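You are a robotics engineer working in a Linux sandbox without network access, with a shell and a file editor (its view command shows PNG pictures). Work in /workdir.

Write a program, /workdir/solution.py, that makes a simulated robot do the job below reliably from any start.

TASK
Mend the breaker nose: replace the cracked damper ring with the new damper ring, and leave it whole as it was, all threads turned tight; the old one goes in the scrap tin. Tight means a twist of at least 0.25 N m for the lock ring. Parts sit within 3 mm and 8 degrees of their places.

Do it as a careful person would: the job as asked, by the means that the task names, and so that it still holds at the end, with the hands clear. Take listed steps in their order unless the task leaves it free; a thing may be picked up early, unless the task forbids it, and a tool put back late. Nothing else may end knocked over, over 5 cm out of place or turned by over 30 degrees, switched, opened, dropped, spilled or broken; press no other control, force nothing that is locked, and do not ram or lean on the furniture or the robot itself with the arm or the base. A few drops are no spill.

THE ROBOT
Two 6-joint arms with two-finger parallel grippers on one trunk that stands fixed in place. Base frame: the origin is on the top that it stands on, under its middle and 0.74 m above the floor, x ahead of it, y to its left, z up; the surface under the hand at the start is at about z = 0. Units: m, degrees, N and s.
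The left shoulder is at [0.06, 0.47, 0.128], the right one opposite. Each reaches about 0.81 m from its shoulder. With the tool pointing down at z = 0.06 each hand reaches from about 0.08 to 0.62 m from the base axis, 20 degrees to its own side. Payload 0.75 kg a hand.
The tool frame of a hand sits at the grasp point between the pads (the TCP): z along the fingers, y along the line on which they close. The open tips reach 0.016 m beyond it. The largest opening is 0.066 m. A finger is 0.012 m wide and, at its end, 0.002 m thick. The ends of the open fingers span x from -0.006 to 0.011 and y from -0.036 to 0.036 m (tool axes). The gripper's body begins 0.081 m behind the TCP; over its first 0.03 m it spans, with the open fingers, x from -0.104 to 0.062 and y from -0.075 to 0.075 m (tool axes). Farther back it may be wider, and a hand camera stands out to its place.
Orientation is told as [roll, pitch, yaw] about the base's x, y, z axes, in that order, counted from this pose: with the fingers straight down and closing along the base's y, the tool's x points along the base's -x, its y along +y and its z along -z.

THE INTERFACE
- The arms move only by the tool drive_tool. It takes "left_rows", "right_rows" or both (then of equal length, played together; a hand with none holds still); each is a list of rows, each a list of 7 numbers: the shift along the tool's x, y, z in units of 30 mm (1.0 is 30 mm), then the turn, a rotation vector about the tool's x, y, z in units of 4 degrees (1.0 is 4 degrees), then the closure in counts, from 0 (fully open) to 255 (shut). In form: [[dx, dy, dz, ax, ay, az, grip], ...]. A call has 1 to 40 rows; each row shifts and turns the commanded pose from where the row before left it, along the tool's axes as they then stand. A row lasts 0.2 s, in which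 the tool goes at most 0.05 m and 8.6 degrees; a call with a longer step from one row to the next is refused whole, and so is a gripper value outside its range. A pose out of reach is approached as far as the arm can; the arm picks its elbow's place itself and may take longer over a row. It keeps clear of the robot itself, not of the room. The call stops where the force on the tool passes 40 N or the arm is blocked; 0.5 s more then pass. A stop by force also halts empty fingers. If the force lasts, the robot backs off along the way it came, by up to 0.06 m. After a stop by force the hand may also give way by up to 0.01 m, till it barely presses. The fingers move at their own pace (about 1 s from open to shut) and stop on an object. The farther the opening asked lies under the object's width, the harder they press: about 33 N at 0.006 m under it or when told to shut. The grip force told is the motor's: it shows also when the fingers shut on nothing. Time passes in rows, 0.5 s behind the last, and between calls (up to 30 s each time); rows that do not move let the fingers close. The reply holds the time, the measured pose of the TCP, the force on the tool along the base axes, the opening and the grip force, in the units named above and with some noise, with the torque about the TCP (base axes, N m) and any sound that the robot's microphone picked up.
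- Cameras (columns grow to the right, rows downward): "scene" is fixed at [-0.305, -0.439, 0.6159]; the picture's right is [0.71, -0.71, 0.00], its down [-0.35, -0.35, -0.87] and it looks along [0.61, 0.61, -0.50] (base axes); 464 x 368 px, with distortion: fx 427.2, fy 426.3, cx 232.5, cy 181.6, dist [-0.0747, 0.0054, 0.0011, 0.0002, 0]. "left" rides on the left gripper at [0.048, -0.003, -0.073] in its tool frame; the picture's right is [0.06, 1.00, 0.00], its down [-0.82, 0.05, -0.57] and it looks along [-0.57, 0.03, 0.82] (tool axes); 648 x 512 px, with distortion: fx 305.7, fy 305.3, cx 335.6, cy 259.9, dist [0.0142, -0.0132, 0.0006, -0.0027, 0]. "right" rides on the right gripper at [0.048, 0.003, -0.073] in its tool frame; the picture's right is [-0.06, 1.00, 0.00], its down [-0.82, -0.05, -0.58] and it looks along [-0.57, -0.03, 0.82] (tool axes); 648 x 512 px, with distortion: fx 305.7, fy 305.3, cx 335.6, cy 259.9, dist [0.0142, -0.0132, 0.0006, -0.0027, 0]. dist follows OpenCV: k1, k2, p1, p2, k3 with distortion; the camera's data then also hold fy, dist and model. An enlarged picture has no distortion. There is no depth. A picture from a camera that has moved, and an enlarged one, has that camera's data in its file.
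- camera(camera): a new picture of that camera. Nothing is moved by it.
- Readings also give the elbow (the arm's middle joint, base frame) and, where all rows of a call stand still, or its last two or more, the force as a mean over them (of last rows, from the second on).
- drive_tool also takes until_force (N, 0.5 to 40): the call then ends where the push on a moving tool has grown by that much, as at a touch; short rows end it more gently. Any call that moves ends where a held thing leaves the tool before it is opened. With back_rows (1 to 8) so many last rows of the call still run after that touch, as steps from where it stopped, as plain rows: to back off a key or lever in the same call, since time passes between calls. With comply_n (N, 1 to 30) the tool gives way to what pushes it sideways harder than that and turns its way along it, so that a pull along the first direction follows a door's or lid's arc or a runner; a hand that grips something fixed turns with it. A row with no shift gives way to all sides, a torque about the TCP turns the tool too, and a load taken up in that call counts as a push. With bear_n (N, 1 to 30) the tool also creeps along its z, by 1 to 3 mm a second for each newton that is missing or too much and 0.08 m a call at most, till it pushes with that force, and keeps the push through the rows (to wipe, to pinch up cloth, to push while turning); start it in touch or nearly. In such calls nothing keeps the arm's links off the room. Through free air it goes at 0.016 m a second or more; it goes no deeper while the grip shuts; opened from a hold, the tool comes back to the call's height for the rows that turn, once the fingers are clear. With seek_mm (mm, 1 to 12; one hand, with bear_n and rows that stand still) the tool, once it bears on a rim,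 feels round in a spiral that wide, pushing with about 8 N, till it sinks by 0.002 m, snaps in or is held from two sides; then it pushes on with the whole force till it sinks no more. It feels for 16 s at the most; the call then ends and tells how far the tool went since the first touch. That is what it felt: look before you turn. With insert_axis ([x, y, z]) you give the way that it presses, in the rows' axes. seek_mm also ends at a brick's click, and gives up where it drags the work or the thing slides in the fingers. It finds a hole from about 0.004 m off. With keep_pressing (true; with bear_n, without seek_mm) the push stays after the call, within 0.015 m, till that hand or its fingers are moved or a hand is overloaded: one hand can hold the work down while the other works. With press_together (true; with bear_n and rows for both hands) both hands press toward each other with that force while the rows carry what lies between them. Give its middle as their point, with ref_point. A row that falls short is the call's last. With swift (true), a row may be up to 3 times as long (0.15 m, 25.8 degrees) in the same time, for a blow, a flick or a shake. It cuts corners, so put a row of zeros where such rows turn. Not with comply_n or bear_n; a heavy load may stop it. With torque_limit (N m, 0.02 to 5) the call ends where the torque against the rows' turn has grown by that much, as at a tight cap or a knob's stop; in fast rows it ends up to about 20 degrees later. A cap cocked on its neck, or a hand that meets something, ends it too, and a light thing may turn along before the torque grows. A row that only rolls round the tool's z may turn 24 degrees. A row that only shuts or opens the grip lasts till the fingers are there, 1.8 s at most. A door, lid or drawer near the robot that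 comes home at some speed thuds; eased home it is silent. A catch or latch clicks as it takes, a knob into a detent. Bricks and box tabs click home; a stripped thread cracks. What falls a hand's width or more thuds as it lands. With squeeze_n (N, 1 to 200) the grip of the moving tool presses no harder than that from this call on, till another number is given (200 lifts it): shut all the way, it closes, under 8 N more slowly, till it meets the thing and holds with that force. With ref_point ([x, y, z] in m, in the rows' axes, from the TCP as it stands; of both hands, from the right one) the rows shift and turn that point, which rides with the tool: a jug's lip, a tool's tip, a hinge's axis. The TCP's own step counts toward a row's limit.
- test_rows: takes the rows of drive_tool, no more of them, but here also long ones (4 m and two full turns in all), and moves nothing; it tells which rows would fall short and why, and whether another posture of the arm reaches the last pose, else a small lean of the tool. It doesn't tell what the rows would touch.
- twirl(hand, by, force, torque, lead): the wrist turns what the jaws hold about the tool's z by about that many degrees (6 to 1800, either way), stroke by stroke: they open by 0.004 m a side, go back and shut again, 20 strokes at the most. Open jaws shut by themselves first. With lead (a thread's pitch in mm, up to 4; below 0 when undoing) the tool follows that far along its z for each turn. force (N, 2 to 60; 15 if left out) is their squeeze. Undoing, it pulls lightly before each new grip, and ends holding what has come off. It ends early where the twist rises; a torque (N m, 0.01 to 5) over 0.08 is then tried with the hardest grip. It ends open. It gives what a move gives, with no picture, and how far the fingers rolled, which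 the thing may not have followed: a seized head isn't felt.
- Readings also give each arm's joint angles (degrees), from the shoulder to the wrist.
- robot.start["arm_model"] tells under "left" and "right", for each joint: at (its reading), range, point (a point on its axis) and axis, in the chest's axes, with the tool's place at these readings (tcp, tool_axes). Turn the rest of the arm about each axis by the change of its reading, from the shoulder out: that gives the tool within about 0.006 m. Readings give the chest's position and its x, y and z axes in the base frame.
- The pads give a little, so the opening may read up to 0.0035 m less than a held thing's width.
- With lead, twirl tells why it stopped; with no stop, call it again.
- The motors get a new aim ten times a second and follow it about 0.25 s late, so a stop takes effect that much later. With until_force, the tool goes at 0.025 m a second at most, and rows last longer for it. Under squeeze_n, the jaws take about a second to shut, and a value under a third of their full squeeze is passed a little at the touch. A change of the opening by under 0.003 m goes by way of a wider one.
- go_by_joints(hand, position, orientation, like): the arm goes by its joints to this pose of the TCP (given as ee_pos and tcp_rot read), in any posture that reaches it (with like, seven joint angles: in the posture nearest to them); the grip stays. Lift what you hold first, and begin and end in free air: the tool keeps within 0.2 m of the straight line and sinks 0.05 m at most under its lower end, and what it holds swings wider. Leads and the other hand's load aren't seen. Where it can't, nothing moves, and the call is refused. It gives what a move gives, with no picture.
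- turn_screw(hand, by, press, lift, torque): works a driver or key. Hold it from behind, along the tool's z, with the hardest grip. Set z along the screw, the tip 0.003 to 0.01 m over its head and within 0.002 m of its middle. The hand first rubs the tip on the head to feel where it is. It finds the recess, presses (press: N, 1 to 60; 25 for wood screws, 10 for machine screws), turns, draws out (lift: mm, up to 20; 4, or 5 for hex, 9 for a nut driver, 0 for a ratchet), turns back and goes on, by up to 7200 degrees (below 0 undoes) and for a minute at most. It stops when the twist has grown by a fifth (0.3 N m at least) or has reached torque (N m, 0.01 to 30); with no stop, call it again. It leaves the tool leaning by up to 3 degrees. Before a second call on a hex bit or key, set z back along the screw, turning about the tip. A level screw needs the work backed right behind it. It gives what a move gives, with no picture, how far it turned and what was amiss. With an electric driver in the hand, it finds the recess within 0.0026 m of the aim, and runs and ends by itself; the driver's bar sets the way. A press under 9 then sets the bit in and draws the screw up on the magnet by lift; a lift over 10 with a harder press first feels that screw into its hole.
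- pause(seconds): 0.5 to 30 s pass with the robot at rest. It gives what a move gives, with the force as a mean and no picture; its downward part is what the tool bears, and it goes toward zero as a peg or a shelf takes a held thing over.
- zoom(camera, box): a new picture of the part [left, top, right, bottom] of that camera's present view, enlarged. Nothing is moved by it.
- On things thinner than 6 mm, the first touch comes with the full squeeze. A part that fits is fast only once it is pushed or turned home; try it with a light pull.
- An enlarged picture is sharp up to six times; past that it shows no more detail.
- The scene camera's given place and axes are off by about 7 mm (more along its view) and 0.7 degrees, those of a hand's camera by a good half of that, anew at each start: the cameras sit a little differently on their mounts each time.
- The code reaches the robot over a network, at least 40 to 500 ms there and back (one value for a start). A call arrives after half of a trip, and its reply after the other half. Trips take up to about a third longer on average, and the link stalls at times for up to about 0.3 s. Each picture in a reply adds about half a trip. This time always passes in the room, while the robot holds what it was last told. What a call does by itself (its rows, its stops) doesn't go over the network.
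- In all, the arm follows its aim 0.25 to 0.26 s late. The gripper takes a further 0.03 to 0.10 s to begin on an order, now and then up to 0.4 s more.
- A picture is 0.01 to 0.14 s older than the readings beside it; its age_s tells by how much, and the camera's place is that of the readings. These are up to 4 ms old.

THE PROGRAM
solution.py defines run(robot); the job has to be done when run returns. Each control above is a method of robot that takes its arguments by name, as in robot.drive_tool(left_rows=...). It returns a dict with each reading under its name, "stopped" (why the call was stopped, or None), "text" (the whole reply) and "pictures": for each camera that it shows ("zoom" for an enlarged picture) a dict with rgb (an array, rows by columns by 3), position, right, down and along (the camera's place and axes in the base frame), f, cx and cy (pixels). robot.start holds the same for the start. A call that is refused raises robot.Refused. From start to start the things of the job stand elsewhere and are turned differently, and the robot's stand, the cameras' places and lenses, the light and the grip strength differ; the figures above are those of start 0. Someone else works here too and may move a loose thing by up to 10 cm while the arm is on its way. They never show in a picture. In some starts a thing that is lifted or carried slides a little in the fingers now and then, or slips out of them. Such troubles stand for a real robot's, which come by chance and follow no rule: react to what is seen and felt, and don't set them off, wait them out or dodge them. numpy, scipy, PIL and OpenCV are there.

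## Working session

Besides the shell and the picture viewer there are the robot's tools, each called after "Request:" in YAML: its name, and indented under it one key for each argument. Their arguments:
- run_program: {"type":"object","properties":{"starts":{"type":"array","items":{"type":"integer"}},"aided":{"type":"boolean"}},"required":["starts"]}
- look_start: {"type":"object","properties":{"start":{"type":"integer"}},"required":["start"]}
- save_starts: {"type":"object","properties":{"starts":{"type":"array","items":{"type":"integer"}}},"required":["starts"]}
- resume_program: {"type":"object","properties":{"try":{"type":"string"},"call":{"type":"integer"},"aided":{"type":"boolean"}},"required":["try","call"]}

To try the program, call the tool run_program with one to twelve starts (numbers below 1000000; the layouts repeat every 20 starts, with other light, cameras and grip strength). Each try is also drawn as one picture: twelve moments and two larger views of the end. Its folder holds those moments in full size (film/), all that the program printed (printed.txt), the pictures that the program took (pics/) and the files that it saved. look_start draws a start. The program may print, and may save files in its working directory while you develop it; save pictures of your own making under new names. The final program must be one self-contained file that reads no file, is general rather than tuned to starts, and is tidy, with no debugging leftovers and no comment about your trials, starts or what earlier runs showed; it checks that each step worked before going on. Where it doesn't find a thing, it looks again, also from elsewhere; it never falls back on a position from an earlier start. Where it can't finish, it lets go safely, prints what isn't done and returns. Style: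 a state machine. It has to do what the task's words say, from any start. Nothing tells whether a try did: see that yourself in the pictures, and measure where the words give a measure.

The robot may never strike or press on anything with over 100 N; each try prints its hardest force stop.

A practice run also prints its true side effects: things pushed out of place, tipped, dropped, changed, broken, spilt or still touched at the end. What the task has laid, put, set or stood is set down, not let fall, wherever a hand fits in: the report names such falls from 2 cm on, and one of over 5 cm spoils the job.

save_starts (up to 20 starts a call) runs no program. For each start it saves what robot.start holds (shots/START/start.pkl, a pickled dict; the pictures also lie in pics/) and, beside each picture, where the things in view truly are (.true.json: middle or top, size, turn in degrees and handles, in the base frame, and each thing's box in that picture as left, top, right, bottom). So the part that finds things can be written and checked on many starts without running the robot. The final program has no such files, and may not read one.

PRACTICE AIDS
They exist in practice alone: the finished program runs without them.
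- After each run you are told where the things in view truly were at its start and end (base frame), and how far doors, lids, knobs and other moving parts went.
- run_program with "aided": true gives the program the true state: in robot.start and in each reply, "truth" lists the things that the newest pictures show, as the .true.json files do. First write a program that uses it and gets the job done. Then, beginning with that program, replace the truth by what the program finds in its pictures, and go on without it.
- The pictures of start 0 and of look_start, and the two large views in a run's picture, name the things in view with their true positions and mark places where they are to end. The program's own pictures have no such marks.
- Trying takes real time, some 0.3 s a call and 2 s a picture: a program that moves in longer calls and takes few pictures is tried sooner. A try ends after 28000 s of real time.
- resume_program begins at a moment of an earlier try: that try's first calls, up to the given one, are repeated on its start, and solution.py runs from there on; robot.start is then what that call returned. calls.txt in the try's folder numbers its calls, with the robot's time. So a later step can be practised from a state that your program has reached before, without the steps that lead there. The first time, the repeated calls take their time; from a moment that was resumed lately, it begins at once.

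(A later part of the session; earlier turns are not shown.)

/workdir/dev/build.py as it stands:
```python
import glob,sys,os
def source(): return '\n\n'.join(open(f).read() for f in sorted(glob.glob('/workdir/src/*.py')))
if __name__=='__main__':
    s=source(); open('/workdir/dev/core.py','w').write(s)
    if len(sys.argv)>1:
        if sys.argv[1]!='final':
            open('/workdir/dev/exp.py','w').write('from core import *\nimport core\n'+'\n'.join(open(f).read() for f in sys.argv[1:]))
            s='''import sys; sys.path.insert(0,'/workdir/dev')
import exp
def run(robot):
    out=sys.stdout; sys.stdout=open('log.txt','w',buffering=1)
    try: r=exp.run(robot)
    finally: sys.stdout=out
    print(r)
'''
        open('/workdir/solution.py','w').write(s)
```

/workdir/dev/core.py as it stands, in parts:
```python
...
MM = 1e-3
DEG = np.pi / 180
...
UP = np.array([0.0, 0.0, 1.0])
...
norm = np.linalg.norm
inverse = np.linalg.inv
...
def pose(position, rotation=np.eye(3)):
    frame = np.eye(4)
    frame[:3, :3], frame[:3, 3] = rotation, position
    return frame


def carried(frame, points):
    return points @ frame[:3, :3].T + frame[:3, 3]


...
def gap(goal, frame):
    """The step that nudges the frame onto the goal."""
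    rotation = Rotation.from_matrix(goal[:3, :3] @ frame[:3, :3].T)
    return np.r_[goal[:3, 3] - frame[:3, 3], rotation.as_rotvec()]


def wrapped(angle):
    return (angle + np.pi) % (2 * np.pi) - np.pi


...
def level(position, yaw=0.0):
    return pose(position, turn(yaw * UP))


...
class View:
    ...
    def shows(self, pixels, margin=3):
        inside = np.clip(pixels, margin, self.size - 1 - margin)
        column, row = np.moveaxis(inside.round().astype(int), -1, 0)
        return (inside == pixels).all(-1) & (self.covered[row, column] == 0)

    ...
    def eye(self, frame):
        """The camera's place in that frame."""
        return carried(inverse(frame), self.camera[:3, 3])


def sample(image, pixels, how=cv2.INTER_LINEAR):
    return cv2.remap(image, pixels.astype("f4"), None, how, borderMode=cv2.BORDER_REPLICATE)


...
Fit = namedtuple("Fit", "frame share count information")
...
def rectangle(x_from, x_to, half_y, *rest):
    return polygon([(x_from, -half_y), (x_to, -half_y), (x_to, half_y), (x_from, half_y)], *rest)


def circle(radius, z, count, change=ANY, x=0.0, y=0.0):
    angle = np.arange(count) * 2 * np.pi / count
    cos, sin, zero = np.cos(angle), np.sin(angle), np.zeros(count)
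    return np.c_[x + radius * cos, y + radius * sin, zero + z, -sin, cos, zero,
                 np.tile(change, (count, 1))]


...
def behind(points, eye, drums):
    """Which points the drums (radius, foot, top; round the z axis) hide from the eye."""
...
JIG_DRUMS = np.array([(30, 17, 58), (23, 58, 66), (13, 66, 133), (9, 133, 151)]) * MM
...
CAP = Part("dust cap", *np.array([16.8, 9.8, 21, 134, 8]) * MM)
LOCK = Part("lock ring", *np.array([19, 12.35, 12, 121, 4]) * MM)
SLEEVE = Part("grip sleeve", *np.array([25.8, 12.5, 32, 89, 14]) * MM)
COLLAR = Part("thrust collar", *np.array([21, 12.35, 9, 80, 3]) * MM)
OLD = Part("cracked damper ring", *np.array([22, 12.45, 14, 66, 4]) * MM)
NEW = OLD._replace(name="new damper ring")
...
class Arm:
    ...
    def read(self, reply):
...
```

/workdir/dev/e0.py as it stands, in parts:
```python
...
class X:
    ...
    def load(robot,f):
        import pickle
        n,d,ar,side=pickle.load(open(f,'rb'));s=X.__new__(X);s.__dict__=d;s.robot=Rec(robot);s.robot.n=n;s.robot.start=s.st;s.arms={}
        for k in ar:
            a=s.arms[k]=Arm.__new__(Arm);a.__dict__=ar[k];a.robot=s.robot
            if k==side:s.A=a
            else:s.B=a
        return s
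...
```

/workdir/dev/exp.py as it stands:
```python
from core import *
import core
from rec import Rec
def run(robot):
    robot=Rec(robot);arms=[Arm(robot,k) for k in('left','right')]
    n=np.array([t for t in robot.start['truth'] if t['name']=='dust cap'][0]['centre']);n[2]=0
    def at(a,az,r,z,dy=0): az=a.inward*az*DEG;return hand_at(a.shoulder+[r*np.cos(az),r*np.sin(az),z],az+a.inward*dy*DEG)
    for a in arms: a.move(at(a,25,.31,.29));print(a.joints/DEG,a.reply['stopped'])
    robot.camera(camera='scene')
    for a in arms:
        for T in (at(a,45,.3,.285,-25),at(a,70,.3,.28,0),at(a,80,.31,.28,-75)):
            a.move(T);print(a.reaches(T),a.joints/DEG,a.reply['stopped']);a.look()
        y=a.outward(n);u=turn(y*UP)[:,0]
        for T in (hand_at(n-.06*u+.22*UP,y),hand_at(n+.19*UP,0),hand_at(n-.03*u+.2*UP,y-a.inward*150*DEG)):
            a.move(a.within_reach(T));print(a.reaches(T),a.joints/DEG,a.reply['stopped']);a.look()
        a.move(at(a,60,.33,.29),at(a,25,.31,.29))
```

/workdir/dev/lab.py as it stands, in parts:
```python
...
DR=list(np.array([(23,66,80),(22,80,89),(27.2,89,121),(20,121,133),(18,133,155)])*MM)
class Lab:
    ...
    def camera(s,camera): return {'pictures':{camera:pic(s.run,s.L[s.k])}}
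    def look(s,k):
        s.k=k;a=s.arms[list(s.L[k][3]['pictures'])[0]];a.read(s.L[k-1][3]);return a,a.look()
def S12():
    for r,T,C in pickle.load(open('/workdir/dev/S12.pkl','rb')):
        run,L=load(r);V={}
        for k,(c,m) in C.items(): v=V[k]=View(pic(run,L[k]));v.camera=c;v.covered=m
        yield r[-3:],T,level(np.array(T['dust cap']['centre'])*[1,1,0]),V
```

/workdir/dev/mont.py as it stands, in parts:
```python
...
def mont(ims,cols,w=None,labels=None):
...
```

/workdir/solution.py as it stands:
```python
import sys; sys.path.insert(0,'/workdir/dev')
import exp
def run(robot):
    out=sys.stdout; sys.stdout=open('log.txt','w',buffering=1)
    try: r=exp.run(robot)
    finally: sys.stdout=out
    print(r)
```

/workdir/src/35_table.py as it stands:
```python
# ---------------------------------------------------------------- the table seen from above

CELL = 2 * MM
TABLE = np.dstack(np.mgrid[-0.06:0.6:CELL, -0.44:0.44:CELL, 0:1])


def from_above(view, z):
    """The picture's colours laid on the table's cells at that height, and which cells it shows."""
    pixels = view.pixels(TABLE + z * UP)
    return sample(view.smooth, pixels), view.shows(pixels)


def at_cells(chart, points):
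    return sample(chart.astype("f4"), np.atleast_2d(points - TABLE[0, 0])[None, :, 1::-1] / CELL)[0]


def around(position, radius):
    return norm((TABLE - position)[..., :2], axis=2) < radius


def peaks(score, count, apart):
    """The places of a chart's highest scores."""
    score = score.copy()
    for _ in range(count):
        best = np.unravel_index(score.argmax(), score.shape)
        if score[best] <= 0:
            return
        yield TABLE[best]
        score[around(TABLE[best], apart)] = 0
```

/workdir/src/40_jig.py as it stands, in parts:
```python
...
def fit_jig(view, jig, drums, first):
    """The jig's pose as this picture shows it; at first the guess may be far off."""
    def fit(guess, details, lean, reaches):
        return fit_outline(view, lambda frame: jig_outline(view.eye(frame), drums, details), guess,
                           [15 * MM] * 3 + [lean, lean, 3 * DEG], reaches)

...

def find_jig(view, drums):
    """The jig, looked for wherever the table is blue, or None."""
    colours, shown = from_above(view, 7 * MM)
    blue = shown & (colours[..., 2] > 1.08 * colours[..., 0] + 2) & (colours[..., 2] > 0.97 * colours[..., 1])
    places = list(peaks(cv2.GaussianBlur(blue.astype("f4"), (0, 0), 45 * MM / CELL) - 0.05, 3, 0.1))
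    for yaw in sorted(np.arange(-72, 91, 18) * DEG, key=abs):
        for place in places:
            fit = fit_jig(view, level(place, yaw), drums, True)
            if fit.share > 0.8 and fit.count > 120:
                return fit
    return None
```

View /workdir/v/a.png

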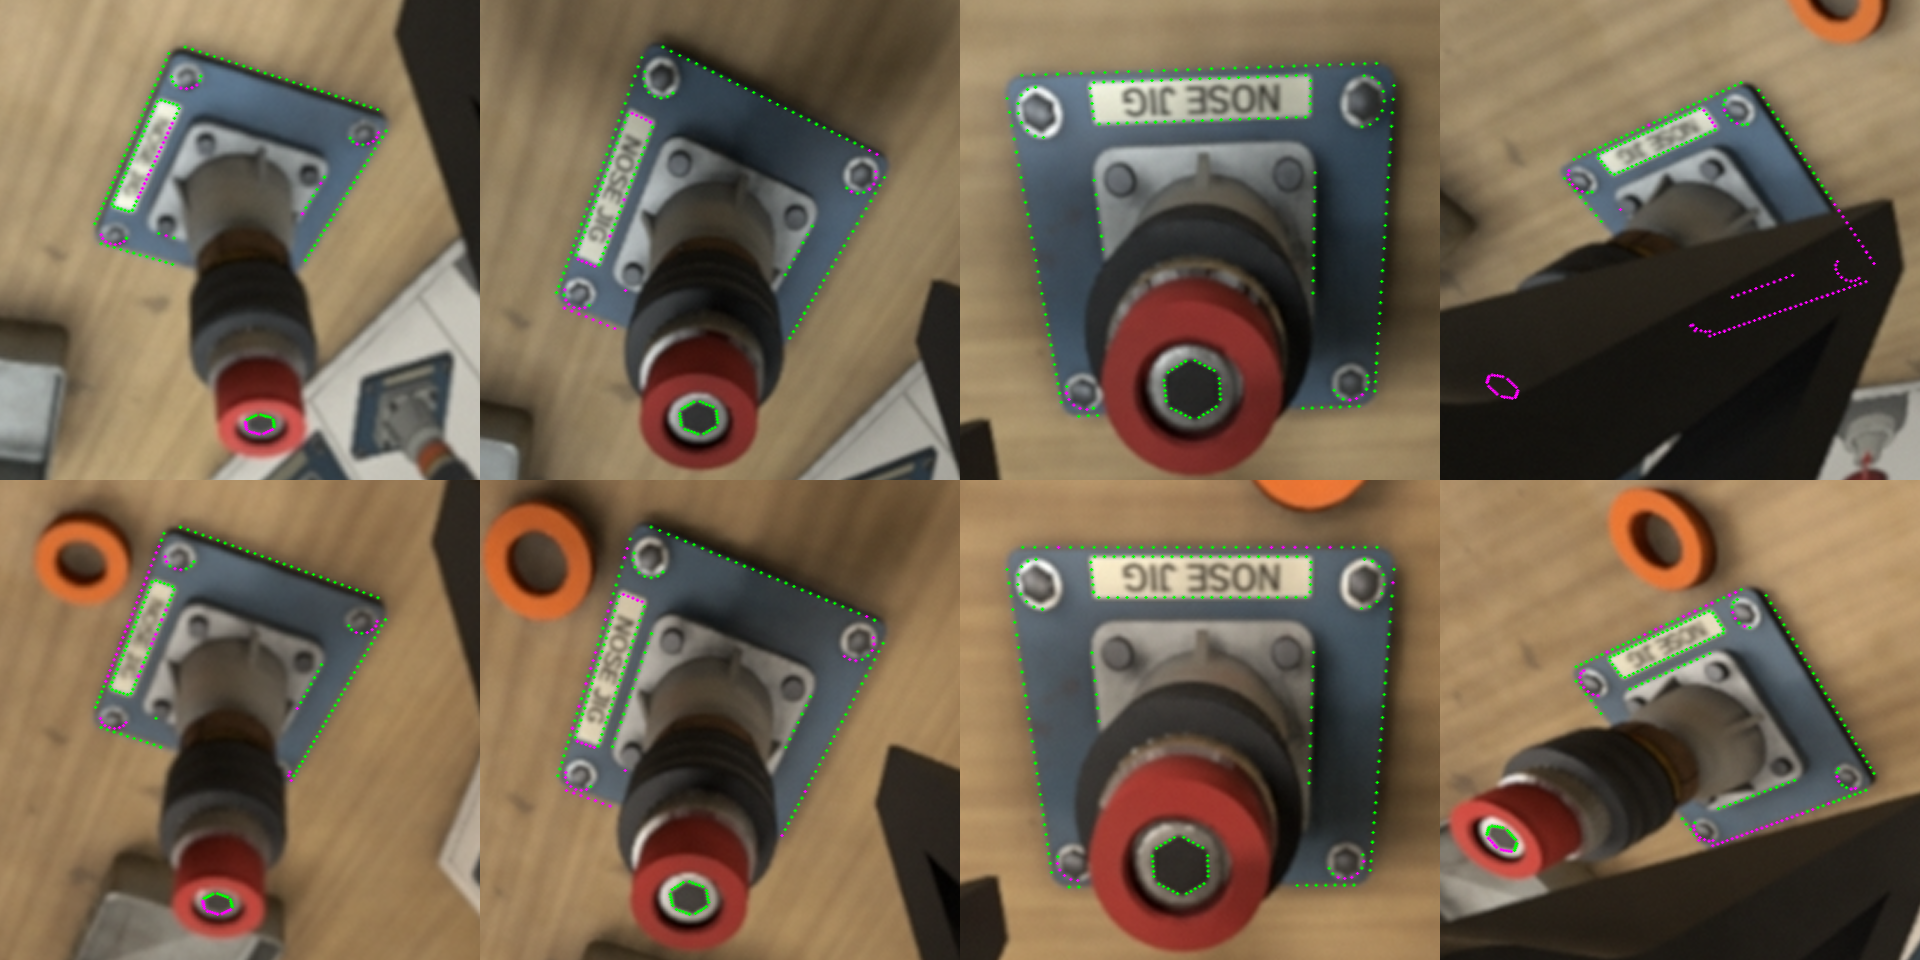

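```bash
cd /workdir && python3 - <<'E'
s=open('src/40_jig.py').read()
i=s.index('def find_jig')
s=s[:i]+'''def find_jig(view, drums):
    """The jig's best fit, of those tried wherever the table looks blue."""
    tints, shown = from_above(view, 7 * MM)
    blue = shown & (tints[..., RED] < -0.25) & (tints[..., YELLOW] < -0.3)
    places = list(peaks(blurred(blue, 45 * MM) - 0.05, 2, 0.1))
    best = Fit(None, 0.0, 0, None)
    for yaw in sorted(np.arange(-72, 91, 18) * DEG, key=abs):
        for place in places:
            if best.share < 0.75 or best.count < 140:
                best = max(best, fit_jig(view, level(place, yaw), drums, True), key=lambda fit: fit.count)
    return best
'''
open('src/40_jig.py','w').write(s)
s=open('src/35_table.py').read()
s=s.replace('''def from_above(view, z):
    """The picture's colours laid on the table's cells at that height, and which cells it shows."""
    pixels = view.pixels(TABLE + z * UP)
    return sample(view.smooth, pixels), view.shows(pixels)
''','''RED, YELLOW, LIGHT = 0, 1, 2


def tints_of(view):
    """How much redder, yellower and lighter than the wooden table each pixel is."""
    red, green, blue = np.moveaxis(np.log(view.smooth + 8), -1, 0)
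    tints = np.dstack([red - green, green - blue, (red + green + blue) / 3])
    warm = tints[(tints[..., RED] > 0.06) & (tints[..., YELLOW] > 0.18) & (tints[..., LIGHT] > 4.2)]
    return tints - np.median(warm, 0) if len(warm) else tints


def from_above(view, z):
    """The picture's tints laid on the table's cells at that height, and which cells it shows."""
    pixels = view.pixels(TABLE + z * UP)
    return sample(tints_of(view), pixels), view.shows(pixels)


def wooden(tints):
    red, yellow, light = np.moveaxis(tints, -1, 0)
    return (abs(red) < 0.08) & (abs(yellow) < 0.11) & (red + yellow > -0.13) & (light > -1)


def blurred(chart, width):
    return cv2.GaussianBlur(chart.astype("f4"), (0, 0), width / CELL)
''').replace("0:1])\n\n\nRED","0:1])\nRED")
open('src/35_table.py','w').write(s)
E
python3 dev/build.py; cd dev; cat > t8.py <<'E'
from lab import *
ims=[]
for r,T,jig,V in S12():
    W=0;N=0
    for k,v in V.items():
        t,sh=from_above(v,0);e=v.camera[:3,3];sh&=around(e,1.4*e[2]);w=blurred(wooden(t)&sh,3*MM)>.7;W=W+w;N=N+sh
    im=np.dstack([N==0,np.minimum(W/3,1),W>0])*255.;ims.append(im.astype('u1')[::-1,::-1].copy())
cv2.imwrite('../v/a.png',mont(ims,4))
E
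python3 t8.py
```

```text
(no output)
```

View /workdir/v/a.png

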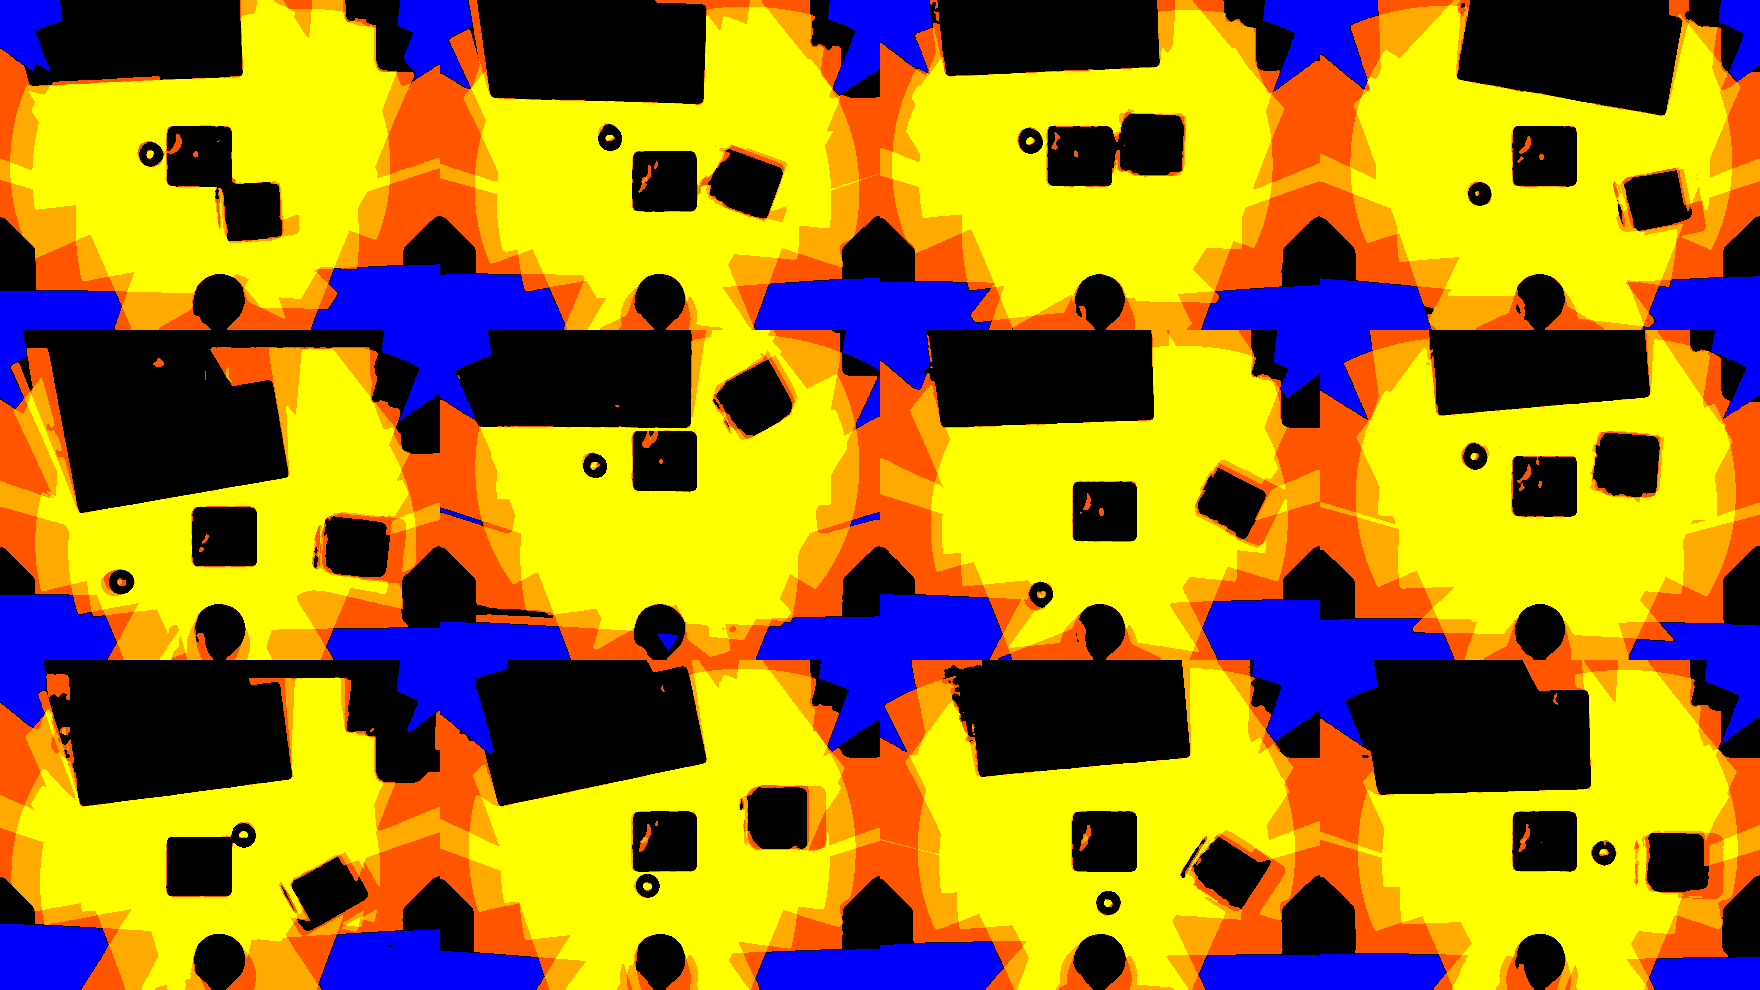

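```bash
cd /workdir/dev; cat > t8.py <<'E'
from lab import *
ims=[]
for r,T,jig,V in S12():
    t=T['scrap tin'];F=level(np.array(t['centre'])*[1,1,0],t['yaw']*DEG);print(r,t)
    G=np.dstack(np.mgrid[-.09:.09:.0006,-.09:.09:.0006,0:1])+.035*UP
    ks=sorted((18,20,22,24,28),key=lambda k:-V[k].shows(V[k].pixels(G[::5,::5],F)).mean())[:2]
    for k in ks:
        v=V[k];im=sample(v.rgb,v.pixels(G,F),cv2.INTER_CUBIC)[:,:,::-1].copy()
        for p in rectangle(-.065,.065,.055,0,.001,.02): cv2.circle(im,(int((p[1]+.09)/.0006),int((p[0]+.09)/.0006)),1,(0,255,0),-1)
        ims.append(im)
cv2.imwrite('../v/a.png',mont(ims,6))
E
python3 t8.py
```

```text
100 {'name': 'scrap tin', 'centre': [0.175, -0.059, 0.018], 'size': [0.13, 0.11, 0.035], 'yaw': -86.0, 'tilt': 0, 'foot_top_z': [0.0, 0.035]}
103 {'name': 'scrap tin', 'centre': [0.227, -0.168, 0.018], 'size': [0.13, 0.11, 0.035], 'yaw': -110.0, 'tilt': 0, 'foot_top_z': [0.0, 0.035]}
105 {'name': 'scrap tin', 'centre': [0.3, -0.105, 0.018], 'size': [0.13, 0.11, 0.035], 'yaw': -92.0, 'tilt': 0, 'foot_top_z': [0.0, 0.035]}
106 {'name': 'scrap tin', 'centre': [0.198, -0.217, 0.018], 'size': [0.13, 0.11, 0.035], 'yaw': -79.0, 'tilt': 0, 'foot_top_z': [0.0, 0.035]}
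107 {'name': 'scrap tin', 'centre': [0.165, -0.257, 0.018], 'size': [0.13, 0.11, 0.035], 'yaw': -96.0, 'tilt': 0, 'foot_top_z': [0.0, 0.035]}
110 {'name': 'scrap tin', 'centre': [0.444, -0.183, 0.018], 'size': [0.13, 0.11, 0.035], 'yaw': -61.0, 'tilt': 0, 'foot_top_z': [0.0, 0.035]}
111 {'name': 'scrap tin', 'centre': [0.248, -0.245, 0.018], 'size': [0.13, 0.11, 0.035], 'yaw': -117.0, 'tilt': 0, 'foot_top_z': [0.0, 0.035]}
113 {'name': 'scrap tin', 'centre': [0.319, -0.171, 0.018], 'size': [0.13, 0.11, 0.035], 'yaw': -94.0, 'tilt': 0, 'foot_top_z': [0.0, 0.035]}
114 {'name': 'scrap tin', 'centre': [0.136, -0.202, 0.018], 'size': [0.13, 0.11, 0.035], 'yaw': -61.0, 'tilt': 0, 'foot_top_z': [0.0, 0.035]}
115 {'name': 'scrap tin', 'centre': [0.275, -0.226, 0.018], 'size': [0.13, 0.11, 0.035], 'yaw': -90.0, 'tilt': 0, 'foot_top_z': [0.0, 0.035]}
118 {'name': 'scrap tin', 'centre': [0.174, -0.243, 0.018], 'size': [0.13, 0.11, 0.035], 'yaw': -123.0, 'tilt': 0, 'foot_top_z': [0.0, 0.035]}
119 {'name': 'scrap tin', 'centre': [0.192, -0.255, 0.018], 'size': [0.13, 0.11, 0.035], 'yaw': -91.0, 'tilt': 0, 'foot_top_z': [0.0, 0.035]}
```

View /workdir/v/a.png

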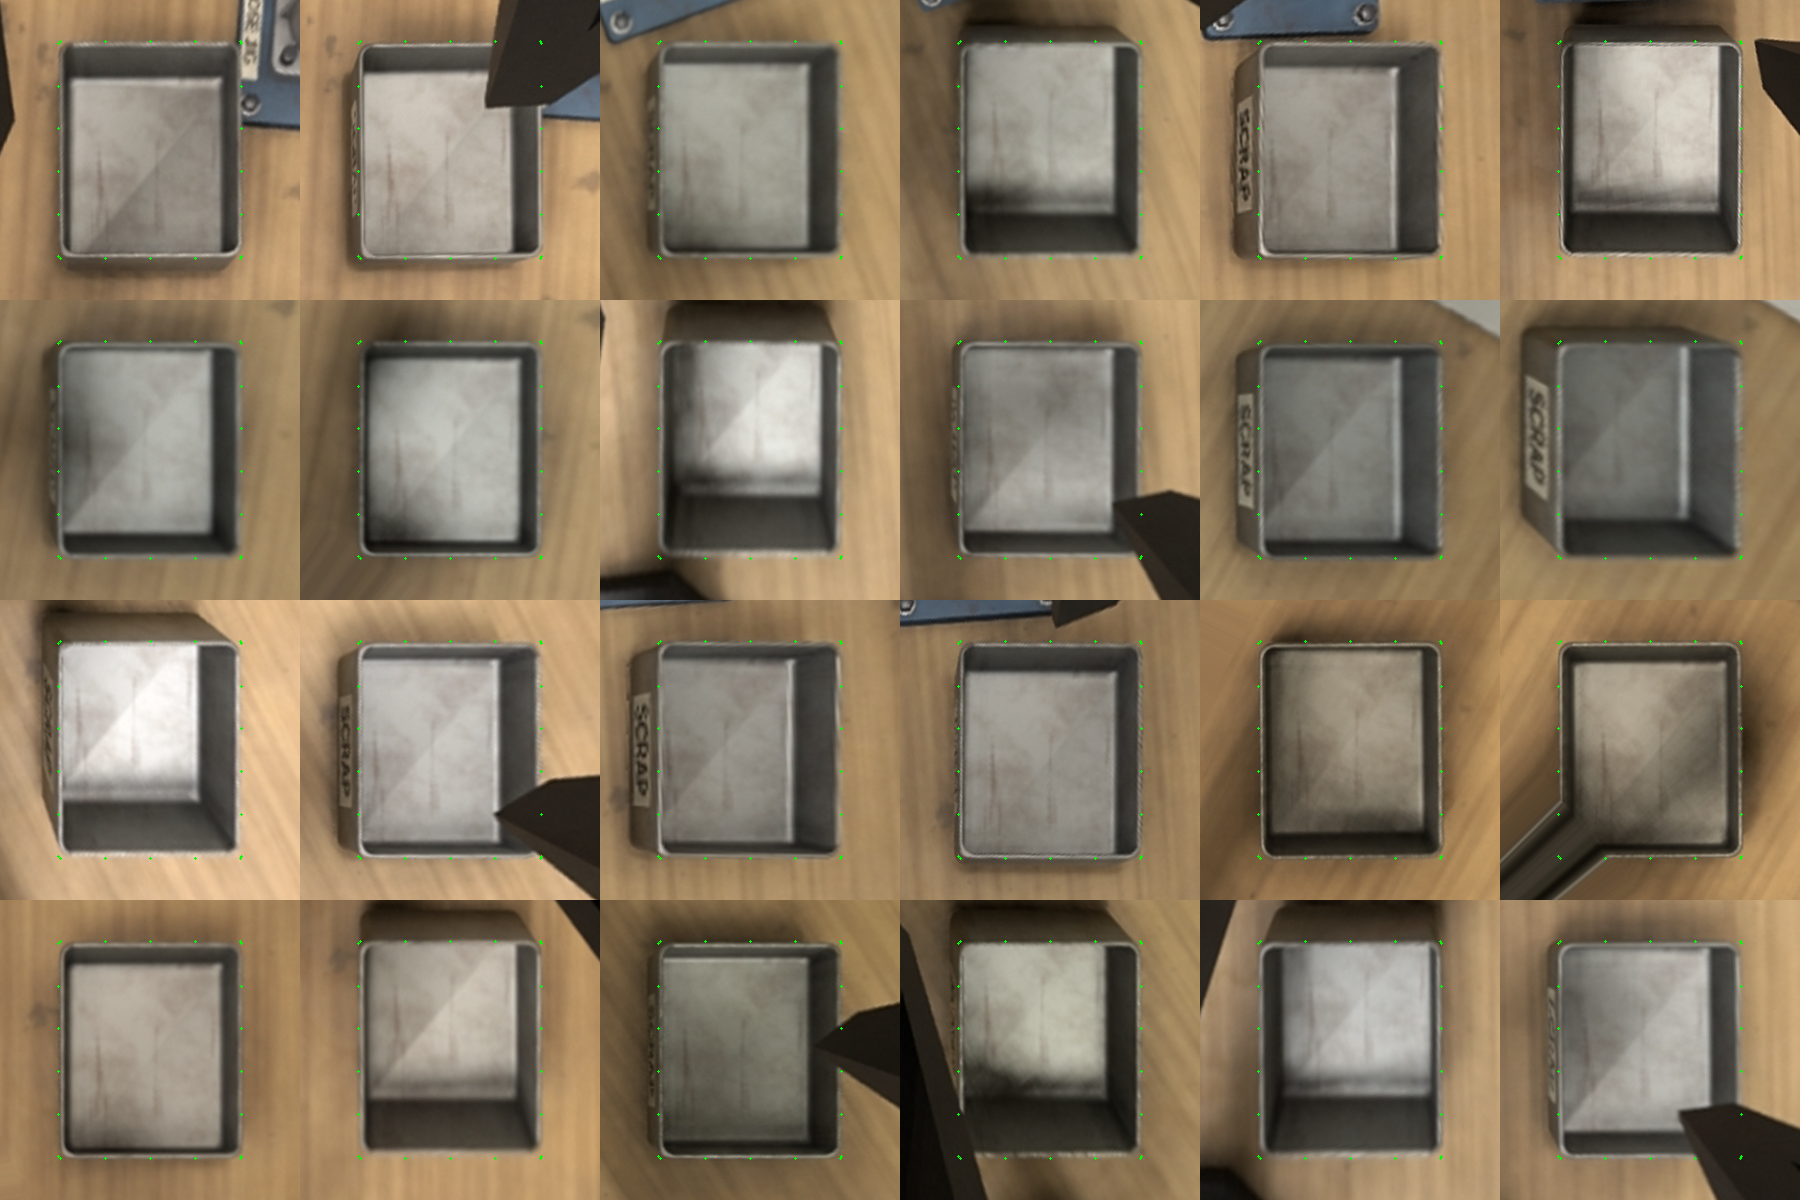

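```bash
cd /workdir && cat > src/45_tin.py <<'E'
# ---------------------------------------------------------------- the tin in a picture

TIN_HALF = np.array([64, 54]) * MM
TIN_RIM, TIN_FLOOR = 35 * MM, 4 * MM


def outside_box(points, frame, half):
    """How far points lie outside a level rectangle; inside it is negative."""
    beyond = abs(carried(inverse(frame), points)[..., :2]) - half
    return norm(np.maximum(beyond, 0), axis=-1) + np.minimum(beyond.max(-1), 0)


def find_tin(view, jig):
    """The pose of the tin, a rim that is grey inside and warmer outside, and how clear it is."""
    tints, shown = from_above(view, TIN_RIM)
    grey = shown * np.clip((-0.25 - tints[..., RED] - tints[..., YELLOW]) / 0.2, -0.5, 0.5)
    off_jig = ~around(jig[:3, 3], 0.1)
    trials = []
    for yaw in np.arange(0, 180, 4) * DEG:
        beyond = outside_box(PATCH, level([0, 0, 0], yaw), TIN_HALF)
        stencil = -beyond * np.exp(-0.5 * (beyond / (4 * MM)) ** 2)
        score = cv2.filter2D(grey, -1, 2 * stencil / abs(stencil).sum()) * off_jig
        trials.append((level(TABLE.reshape(-1, 3)[score.argmax()], yaw), score.max()))
    return max(trials, key=lambda trial: trial[1])
E
sed -i 's/^RED, YELLOW, LIGHT = 0, 1, 2/PATCH = np.dstack(np.mgrid[-50:51, -50:51, 0:1]) * CELL\n&/' src/35_table.py
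python3 dev/build.py; cd dev; cat > t8.py <<'E'
from lab import *
ims=[]
for r,T,jig,V in S12():
    t=T['scrap tin'];F=level(np.array(t['centre'])*[1,1,0],t['yaw']*DEG);o=r;t0=time.time()
    for k in sorted(V):
        G,s=find_tin(V[k],jig);g=gap(F,G);o+=' |%.2f %3.0f %3.0f'%(s,norm(g[:3])/MM,wrapped(2*g[5])/2/DEG)
    print(o,'%.1f'%(time.time()-t0))
E
python3 t8.py
```

```text
100 |0.62   3  -2 |0.77   3  -2 |0.59   3  -2 |0.69   1  -2 |0.32 318 -74 |0.36 500   6 |0.38   1  -2 |0.78   1  -2 |0.77   1  -2 |0.38   1  -2 |0.32 316 -78 |0.66   1  -2 4.9
103 |0.35 505  66 |0.61   6  -2 |0.39 611  26 |0.77   4  -2 |0.50   4   2 |0.39 268 -18 |0.78   2  -2 |0.87   1   2 |0.90   1   2 |0.39   2   2 |0.71   2   2 |0.85   2   2 3.6
105 |0.45 410  84 |0.54   5   0 |0.39 573  44 |0.65   3   0 |0.80   1   0 |0.38 265  -4 |0.69   3   0 |0.55   2   0 |0.78   2   0 |0.54   1   0 |0.61   3   0 |0.79   3   0 3.7
106 |0.41 415  21 |0.83   5   1 |0.43 641  13 |0.49   7   1 |0.28 277  21 |0.34 334  21 |0.60   2   1 |0.91   1   1 |0.90   2   1 |0.33 241  21 |0.32   3   1 |0.63   3   1 3.5
107 |0.47 500 -16 |0.81   5   0 |0.40 690  40 |0.88   7   0 |0.33 566  84 |0.33 355 -16 |0.48   1   0 |0.62   1   0 |0.85   1   0 |0.42 253  80 |0.54   3   0 |0.79   3   0 3.8
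110 |0.32 447 -61 |0.64   5  -1 |0.36 704  75 |0.83   5  -1 |0.52   5  -1 |0.38 184 -61 |0.85   1  -1 |0.32  12 -89 |0.78   2  -1 |0.56   4  -1 |0.36 172 -53 |0.37   3  -1 3.6
111 |0.41 549  59 |0.80   7  -1 |0.39 691  19 |0.88   5  -1 |0.48   3  -1 |0.33 334  59 |0.73   1  -1 |0.72   3  -1 |0.84   2  -1 |0.41 285  63 |0.58   3  -1 |0.87   3  -1 3.9
113 |0.41 355 -10 |0.57   6  -2 |0.45 342 -10 |0.83   3   2 |0.61   4   2 |0.33 232  82 |0.93   1   2 |0.69   1   2 |0.88   3   2 |0.55   1  -2 |0.54   4   2 |0.66   3   2 4.0
114 |0.46 479  23 |0.63  16  -1 |0.40 633  75 |0.76   8  -1 |0.27 352 -69 |0.36 337  23 |0.55 316 -61 |0.79   0  -1 |0.86   0  -1 |0.35 637  31 |0.35   3  -1 |0.57   2  -1 3.9
115 |0.45 500 -14 |0.66   4   2 |0.42 681  46 |0.82   8  -2 |0.34   5   2 |0.33 273 -10 |0.92   1  -2 |0.89   1   2 |0.64   2  -2 |0.38 246  82 |0.44   4   2 |0.85   2  -2 4.0
118 |0.43 488 -39 |0.80   5   1 |0.42 678  13 |0.55   5   1 |0.27 370  53 |0.36 361  53 |0.49   2   1 |0.66   1   1 |0.85   2   1 |0.41 289 -39 |0.47   3   1 |0.74   1   1 4.5
119 |0.39 545  -3 |0.79   7   1 |0.36 691  45 |0.82   7   1 |0.35  16  89 |0.39 308  -3 |0.58   1   1 |0.74   1   1 |0.77   2   1 |0.43 287  89 |0.51   3   1 |0.85   1   1 4.5
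```

```bash
cd /workdir/dev; cat > t8.py <<'E'
from lab import *
ims=[]
for rn in('../runs/008_start8','../runs/008_start2'):
    run,L=load(rn);print([(e[0],list(e[3]['pictures'])[0][0]) for e in L if e[3]['pictures']]); print(glob.glob(rn+'/state*'))
    es=[e for e in L if e[1]=='camera' and e[2]['camera']!='scene'][-16:]
    ims+=[(pic(run,e)['rgb'][:,:,::-1].copy(),e[0]) for e in es]
cv2.imwrite('../v/a.png',mont([i[0] for i in ims],8,240,[i[1] for i in ims]))
E
python3 t8.py
```

```text
[(0, 's'), (3, 'r'), (5, 'r'), (7, 'r'), (10, 'r'), (11, 'z'), (12, 'z'), (14, 'r'), (19, 'r'), (20, 'z'), (24, 'r'), (25, 'z'), (26, 'z'), (28, 'r'), (29, 'z'), (31, 'r'), (34, 'r'), (35, 'z'), (39, 'r'), (40, 'z'), (41, 'z'), (43, 'r'), (48, 'r'), (49, 'z'), (59, 'z'), (62, 'r'), (78, 'z'), (81, 'r'), (93, 'z'), (96, 'r'), (106, 'z'), (110, 'r'), (111, 'z'), (112, 'z'), (114, 'r'), (115, 'z'), (117, 'r'), (120, 'r'), (121, 'z'), (125, 'r'), (126, 'z'), (127, 'z'), (129, 'r'), (136, 'r'), (137, 'z'), (144, 'r'), (145, 'z'), (146, 'z'), (148, 'r'), (149, 'z'), (151, 'r'), (154, 'r'), (155, 'z'), (159, 'r'), (160, 'z'), (161, 'z'), (163, 'r'), (169, 'r'), (170, 'z'), (177, 'r'), (178, 'z'), (179, 'z'), (181, 'r'), (182, 'z'), (184, 'r'), (187, 'r'), (188, 'z'), (192, 'r'), (193, 'z'), (194, 'z'), (196, 'r'), (202, 'r'), (203, 'z'), (211, 'r'), (212, 'z'), (213, 'z'), (215, 'r'), (216, 'z'), (218, 'r'), (221, 'r'), (222, 'z'), (225, 'r'), (226, 'z'), (227, 'z'), (228, 'z'), (230, 'r'), (231, 'z')]
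['../runs/008_start8/state_146.pkl', '../runs/008_start8/state_213.pkl', '../runs/008_start8/state_231.pkl', '../runs/008_start8/state_179.pkl', '../runs/008_start8/state_26.pkl', '../runs/008_start8/state_112.pkl', '../runs/008_start8/state_49.pkl']
[(0, 's'), (3, 'l'), (5, 'l'), (7, 'l'), (10, 'l'), (11, 'z'), (12, 'z'), (14, 'l'), (18, 'l'), (19, 'z'), (23, 'l'), (24, 'z'), (25, 'z'), (27, 'l'), (28, 'z'), (30, 'l'), (33, 'l'), (34, 'z'), (38, 'l'), (39, 'z'), (40, 'z'), (42, 'l'), (48, 'l'), (49, 'z'), (59, 'z'), (62, 'l'), (77, 'z'), (80, 'l'), (95, 'z'), (98, 'l'), (110, 'z'), (114, 'l'), (115, 'z'), (116, 'z'), (118, 'l'), (119, 'z'), (121, 'l'), (124, 'l'), (125, 'z'), (129, 'l'), (130, 'z'), (131, 'z'), (133, 'l'), (138, 'l'), (139, 'z'), (146, 'l'), (147, 'z'), (148, 'z'), (150, 'l'), (151, 'z'), (153, 'l'), (156, 'l'), (157, 'z'), (161, 'l'), (162, 'z'), (163, 'z'), (165, 'l'), (168, 'l'), (169, 'z'), (176, 'l'), (177, 'z'), (178, 'z'), (180, 'l'), (181, 'z'), (183, 'l'), (186, 'l'), (187, 'z'), (191, 'l'), (192, 'z'), (193, 'z'), (195, 'l'), (200, 'l'), (201, 'z'), (209, 'l'), (210, 'z'), (211, 'z'), (213, 'l'), (214, 'z'), (216, 'l'), (219, 'l'), (220, 'z'), (223, 'l'), (224, 'z'), (225, 'z'), (226, 'z'), (228, 'l'), (229, 'z')]
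['../runs/008_start2/state_211.pkl', '../runs/008_start2/state_116.pkl', '../runs/008_start2/state_148.pkl', '../runs/008_start2/state_49.pkl', '../runs/008_start2/state_229.pkl', '../runs/008_start2/state_178.pkl', '../runs/008_start2/state_25.pkl']
```

View /workdir/v/a.png

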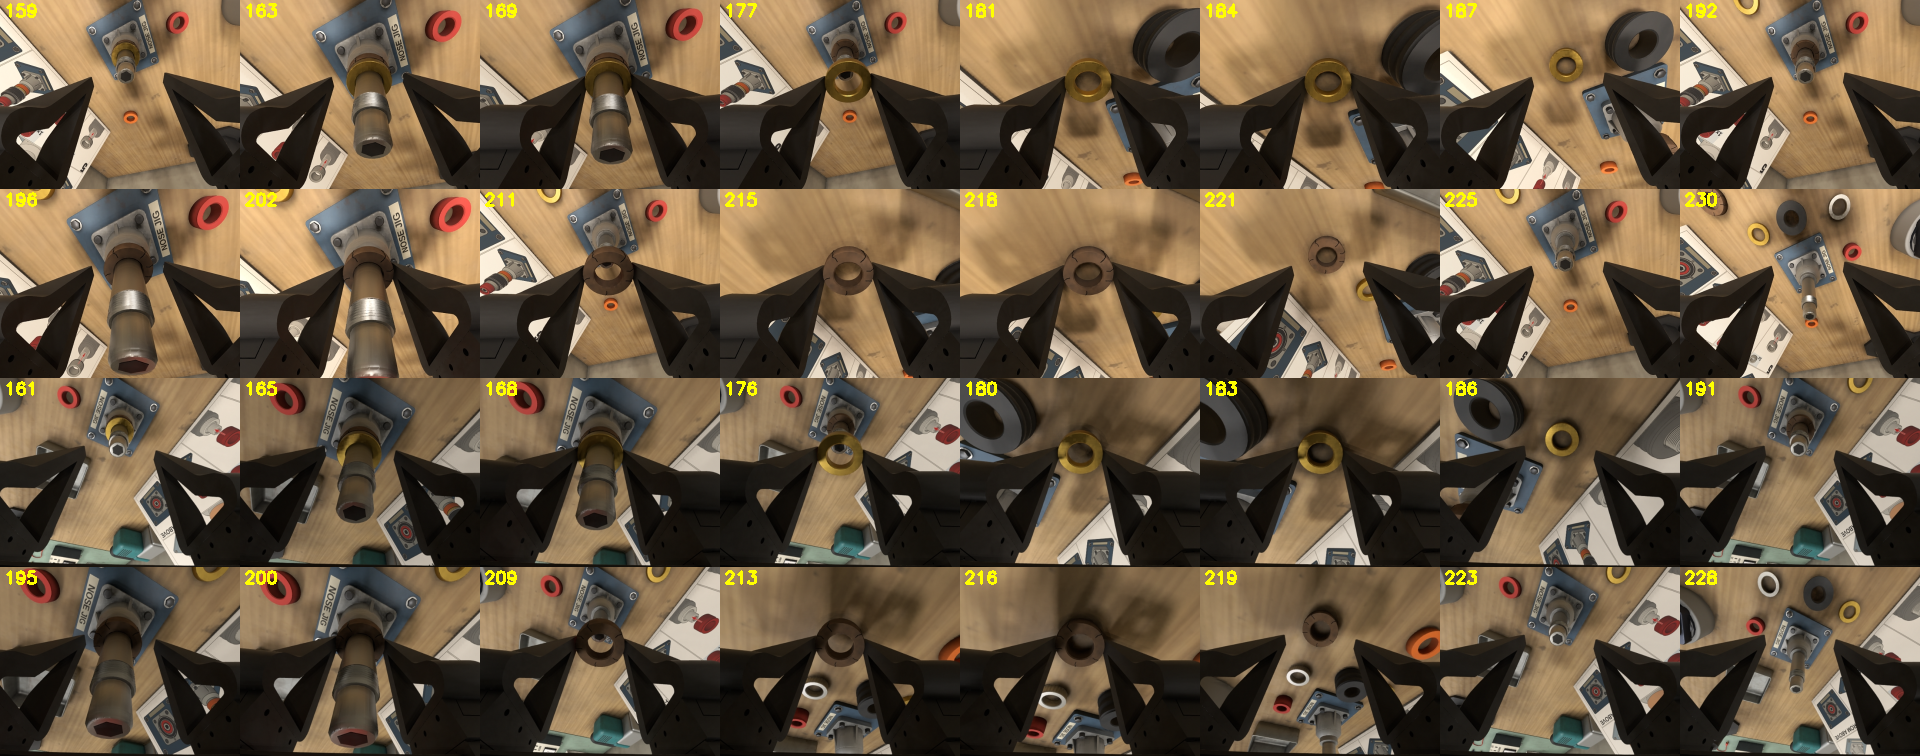

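```bash
cd /workdir/dev; cat >> lab.py <<'E'
PARTS=[CAP,LOCK,SLEEVE,COLLAR,OLD,NEW]
def S8():
    for rn in('/workdir/runs/008_start8','/workdir/runs/008_start2'):
        l=Lab(rn);fs=sorted(glob.glob(rn+'/state_*.pkl'),key=lambda f:int(f.split('_')[-1][:-4]));k0=0
        for f in fs:
            n,d,ar,side=pickle.load(open(f,'rb'));l.arms[side].bias=ar[side]['bias']
            for e in l.L[k0+1:n+1]:
                if e[1]=='camera' and e[2]['camera']==side:
                    a,v=l.look(e[0]);yield rn[-1]+':%d'%e[0],{t['name']:t for t in e[3]['truth'] if 'centre' in t},level(l.nose),v,a
            k0=n
def loose():
    for r,T,jig,v,a in S8(): yield r,T,jig,v
    for r,T,jig,V in S12():
        for k,v in V.items(): yield r+':%d'%k,T,jig,v
E
cat > t8.py <<'E'
from lab import *
np.set_printoptions(precision=2)
D={p:[] for p in PARTS}
for r,T,jig,v in loose():
    ti=tints_of(v)
    for p in PARTS:
        t=T.get(p.name)
        if t and t['foot_top_z'][0]<.002:
            F=pose(np.array(t['centre'])*[1,1,0]);P=carried(F,circle((p.radius+p.bore)/2,p.height,24)[:,:3]);px=v.pixels(P)
            if v.shows(px).all() and not behind(carried(inverse(jig),P),v.eye(jig),[*JIG_DRUMS,*DR]).any(): s=sample(ti,px[None])[0];D[p].append(np.r_[np.median(s,0),s.std(0)])
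for p in PARTS:
    d=np.array(D[p]);print(p.name,len(d));print(np.percentile(d,[0,10,50,90,100],axis=0))
E
python3 t8.py
```

```text
dust cap 42
[[ 0.58 -0.22 -0.78  0.03  0.    0.01]
 [ 0.71 -0.22 -0.33  0.03  0.01  0.02]
 [ 0.72 -0.2  -0.22  0.03  0.01  0.04]
 [ 0.72 -0.19 -0.19  0.03  0.01  0.11]
 [ 0.77 -0.18 -0.02  0.27  0.05  0.47]]
lock ring 13
[[-0.18 -0.29 -0.55  0.    0.    0.06]
 [-0.17 -0.29 -0.38  0.    0.    0.06]
 [-0.16 -0.26  0.32  0.01  0.02  0.14]
 [-0.14 -0.21  0.79  0.01  0.03  0.28]
 [-0.13 -0.18  0.83  0.02  0.05  0.54]]
grip sleeve 7
[[-0.19 -0.31 -1.01  0.01  0.01  0.06]
 [-0.18 -0.3  -0.97  0.01  0.01  0.07]
 [-0.17 -0.28 -0.79  0.01  0.01  0.11]
 [-0.16 -0.27 -0.41  0.01  0.02  0.25]
 [-0.16 -0.26 -0.22  0.01  0.03  0.31]]
thrust collar 6
[[-0.    0.44 -0.67  0.    0.01  0.06]
 [ 0.01  0.45 -0.58  0.01  0.01  0.07]
 [ 0.02  0.47 -0.08  0.01  0.02  0.12]
 [ 0.05  0.49  0.08  0.02  0.05  0.28]
 [ 0.05  0.51  0.13  0.02  0.06  0.35]]
cracked damper ring 3
[[ 0.05 -0.05 -0.62  0.01  0.01  0.07]
 [ 0.05 -0.05 -0.58  0.01  0.01  0.08]
 [ 0.06 -0.04 -0.45  0.01  0.02  0.11]
 [ 0.07 -0.03 -0.42  0.02  0.04  0.28]
 [ 0.07 -0.03 -0.41  0.02  0.05  0.33]]
new damper ring 91
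[[ 0.26  0.11 -1.03  0.    0.01  0.01]
 [ 0.38  0.29 -0.26  0.01  0.02  0.01]
 [ 0.43  0.38 -0.12  0.01  0.03  0.02]
 [ 0.47  0.42  0.    0.03  0.05  0.07]
 [ 0.5   0.45  0.07  0.25  0.28  0.54]]
```

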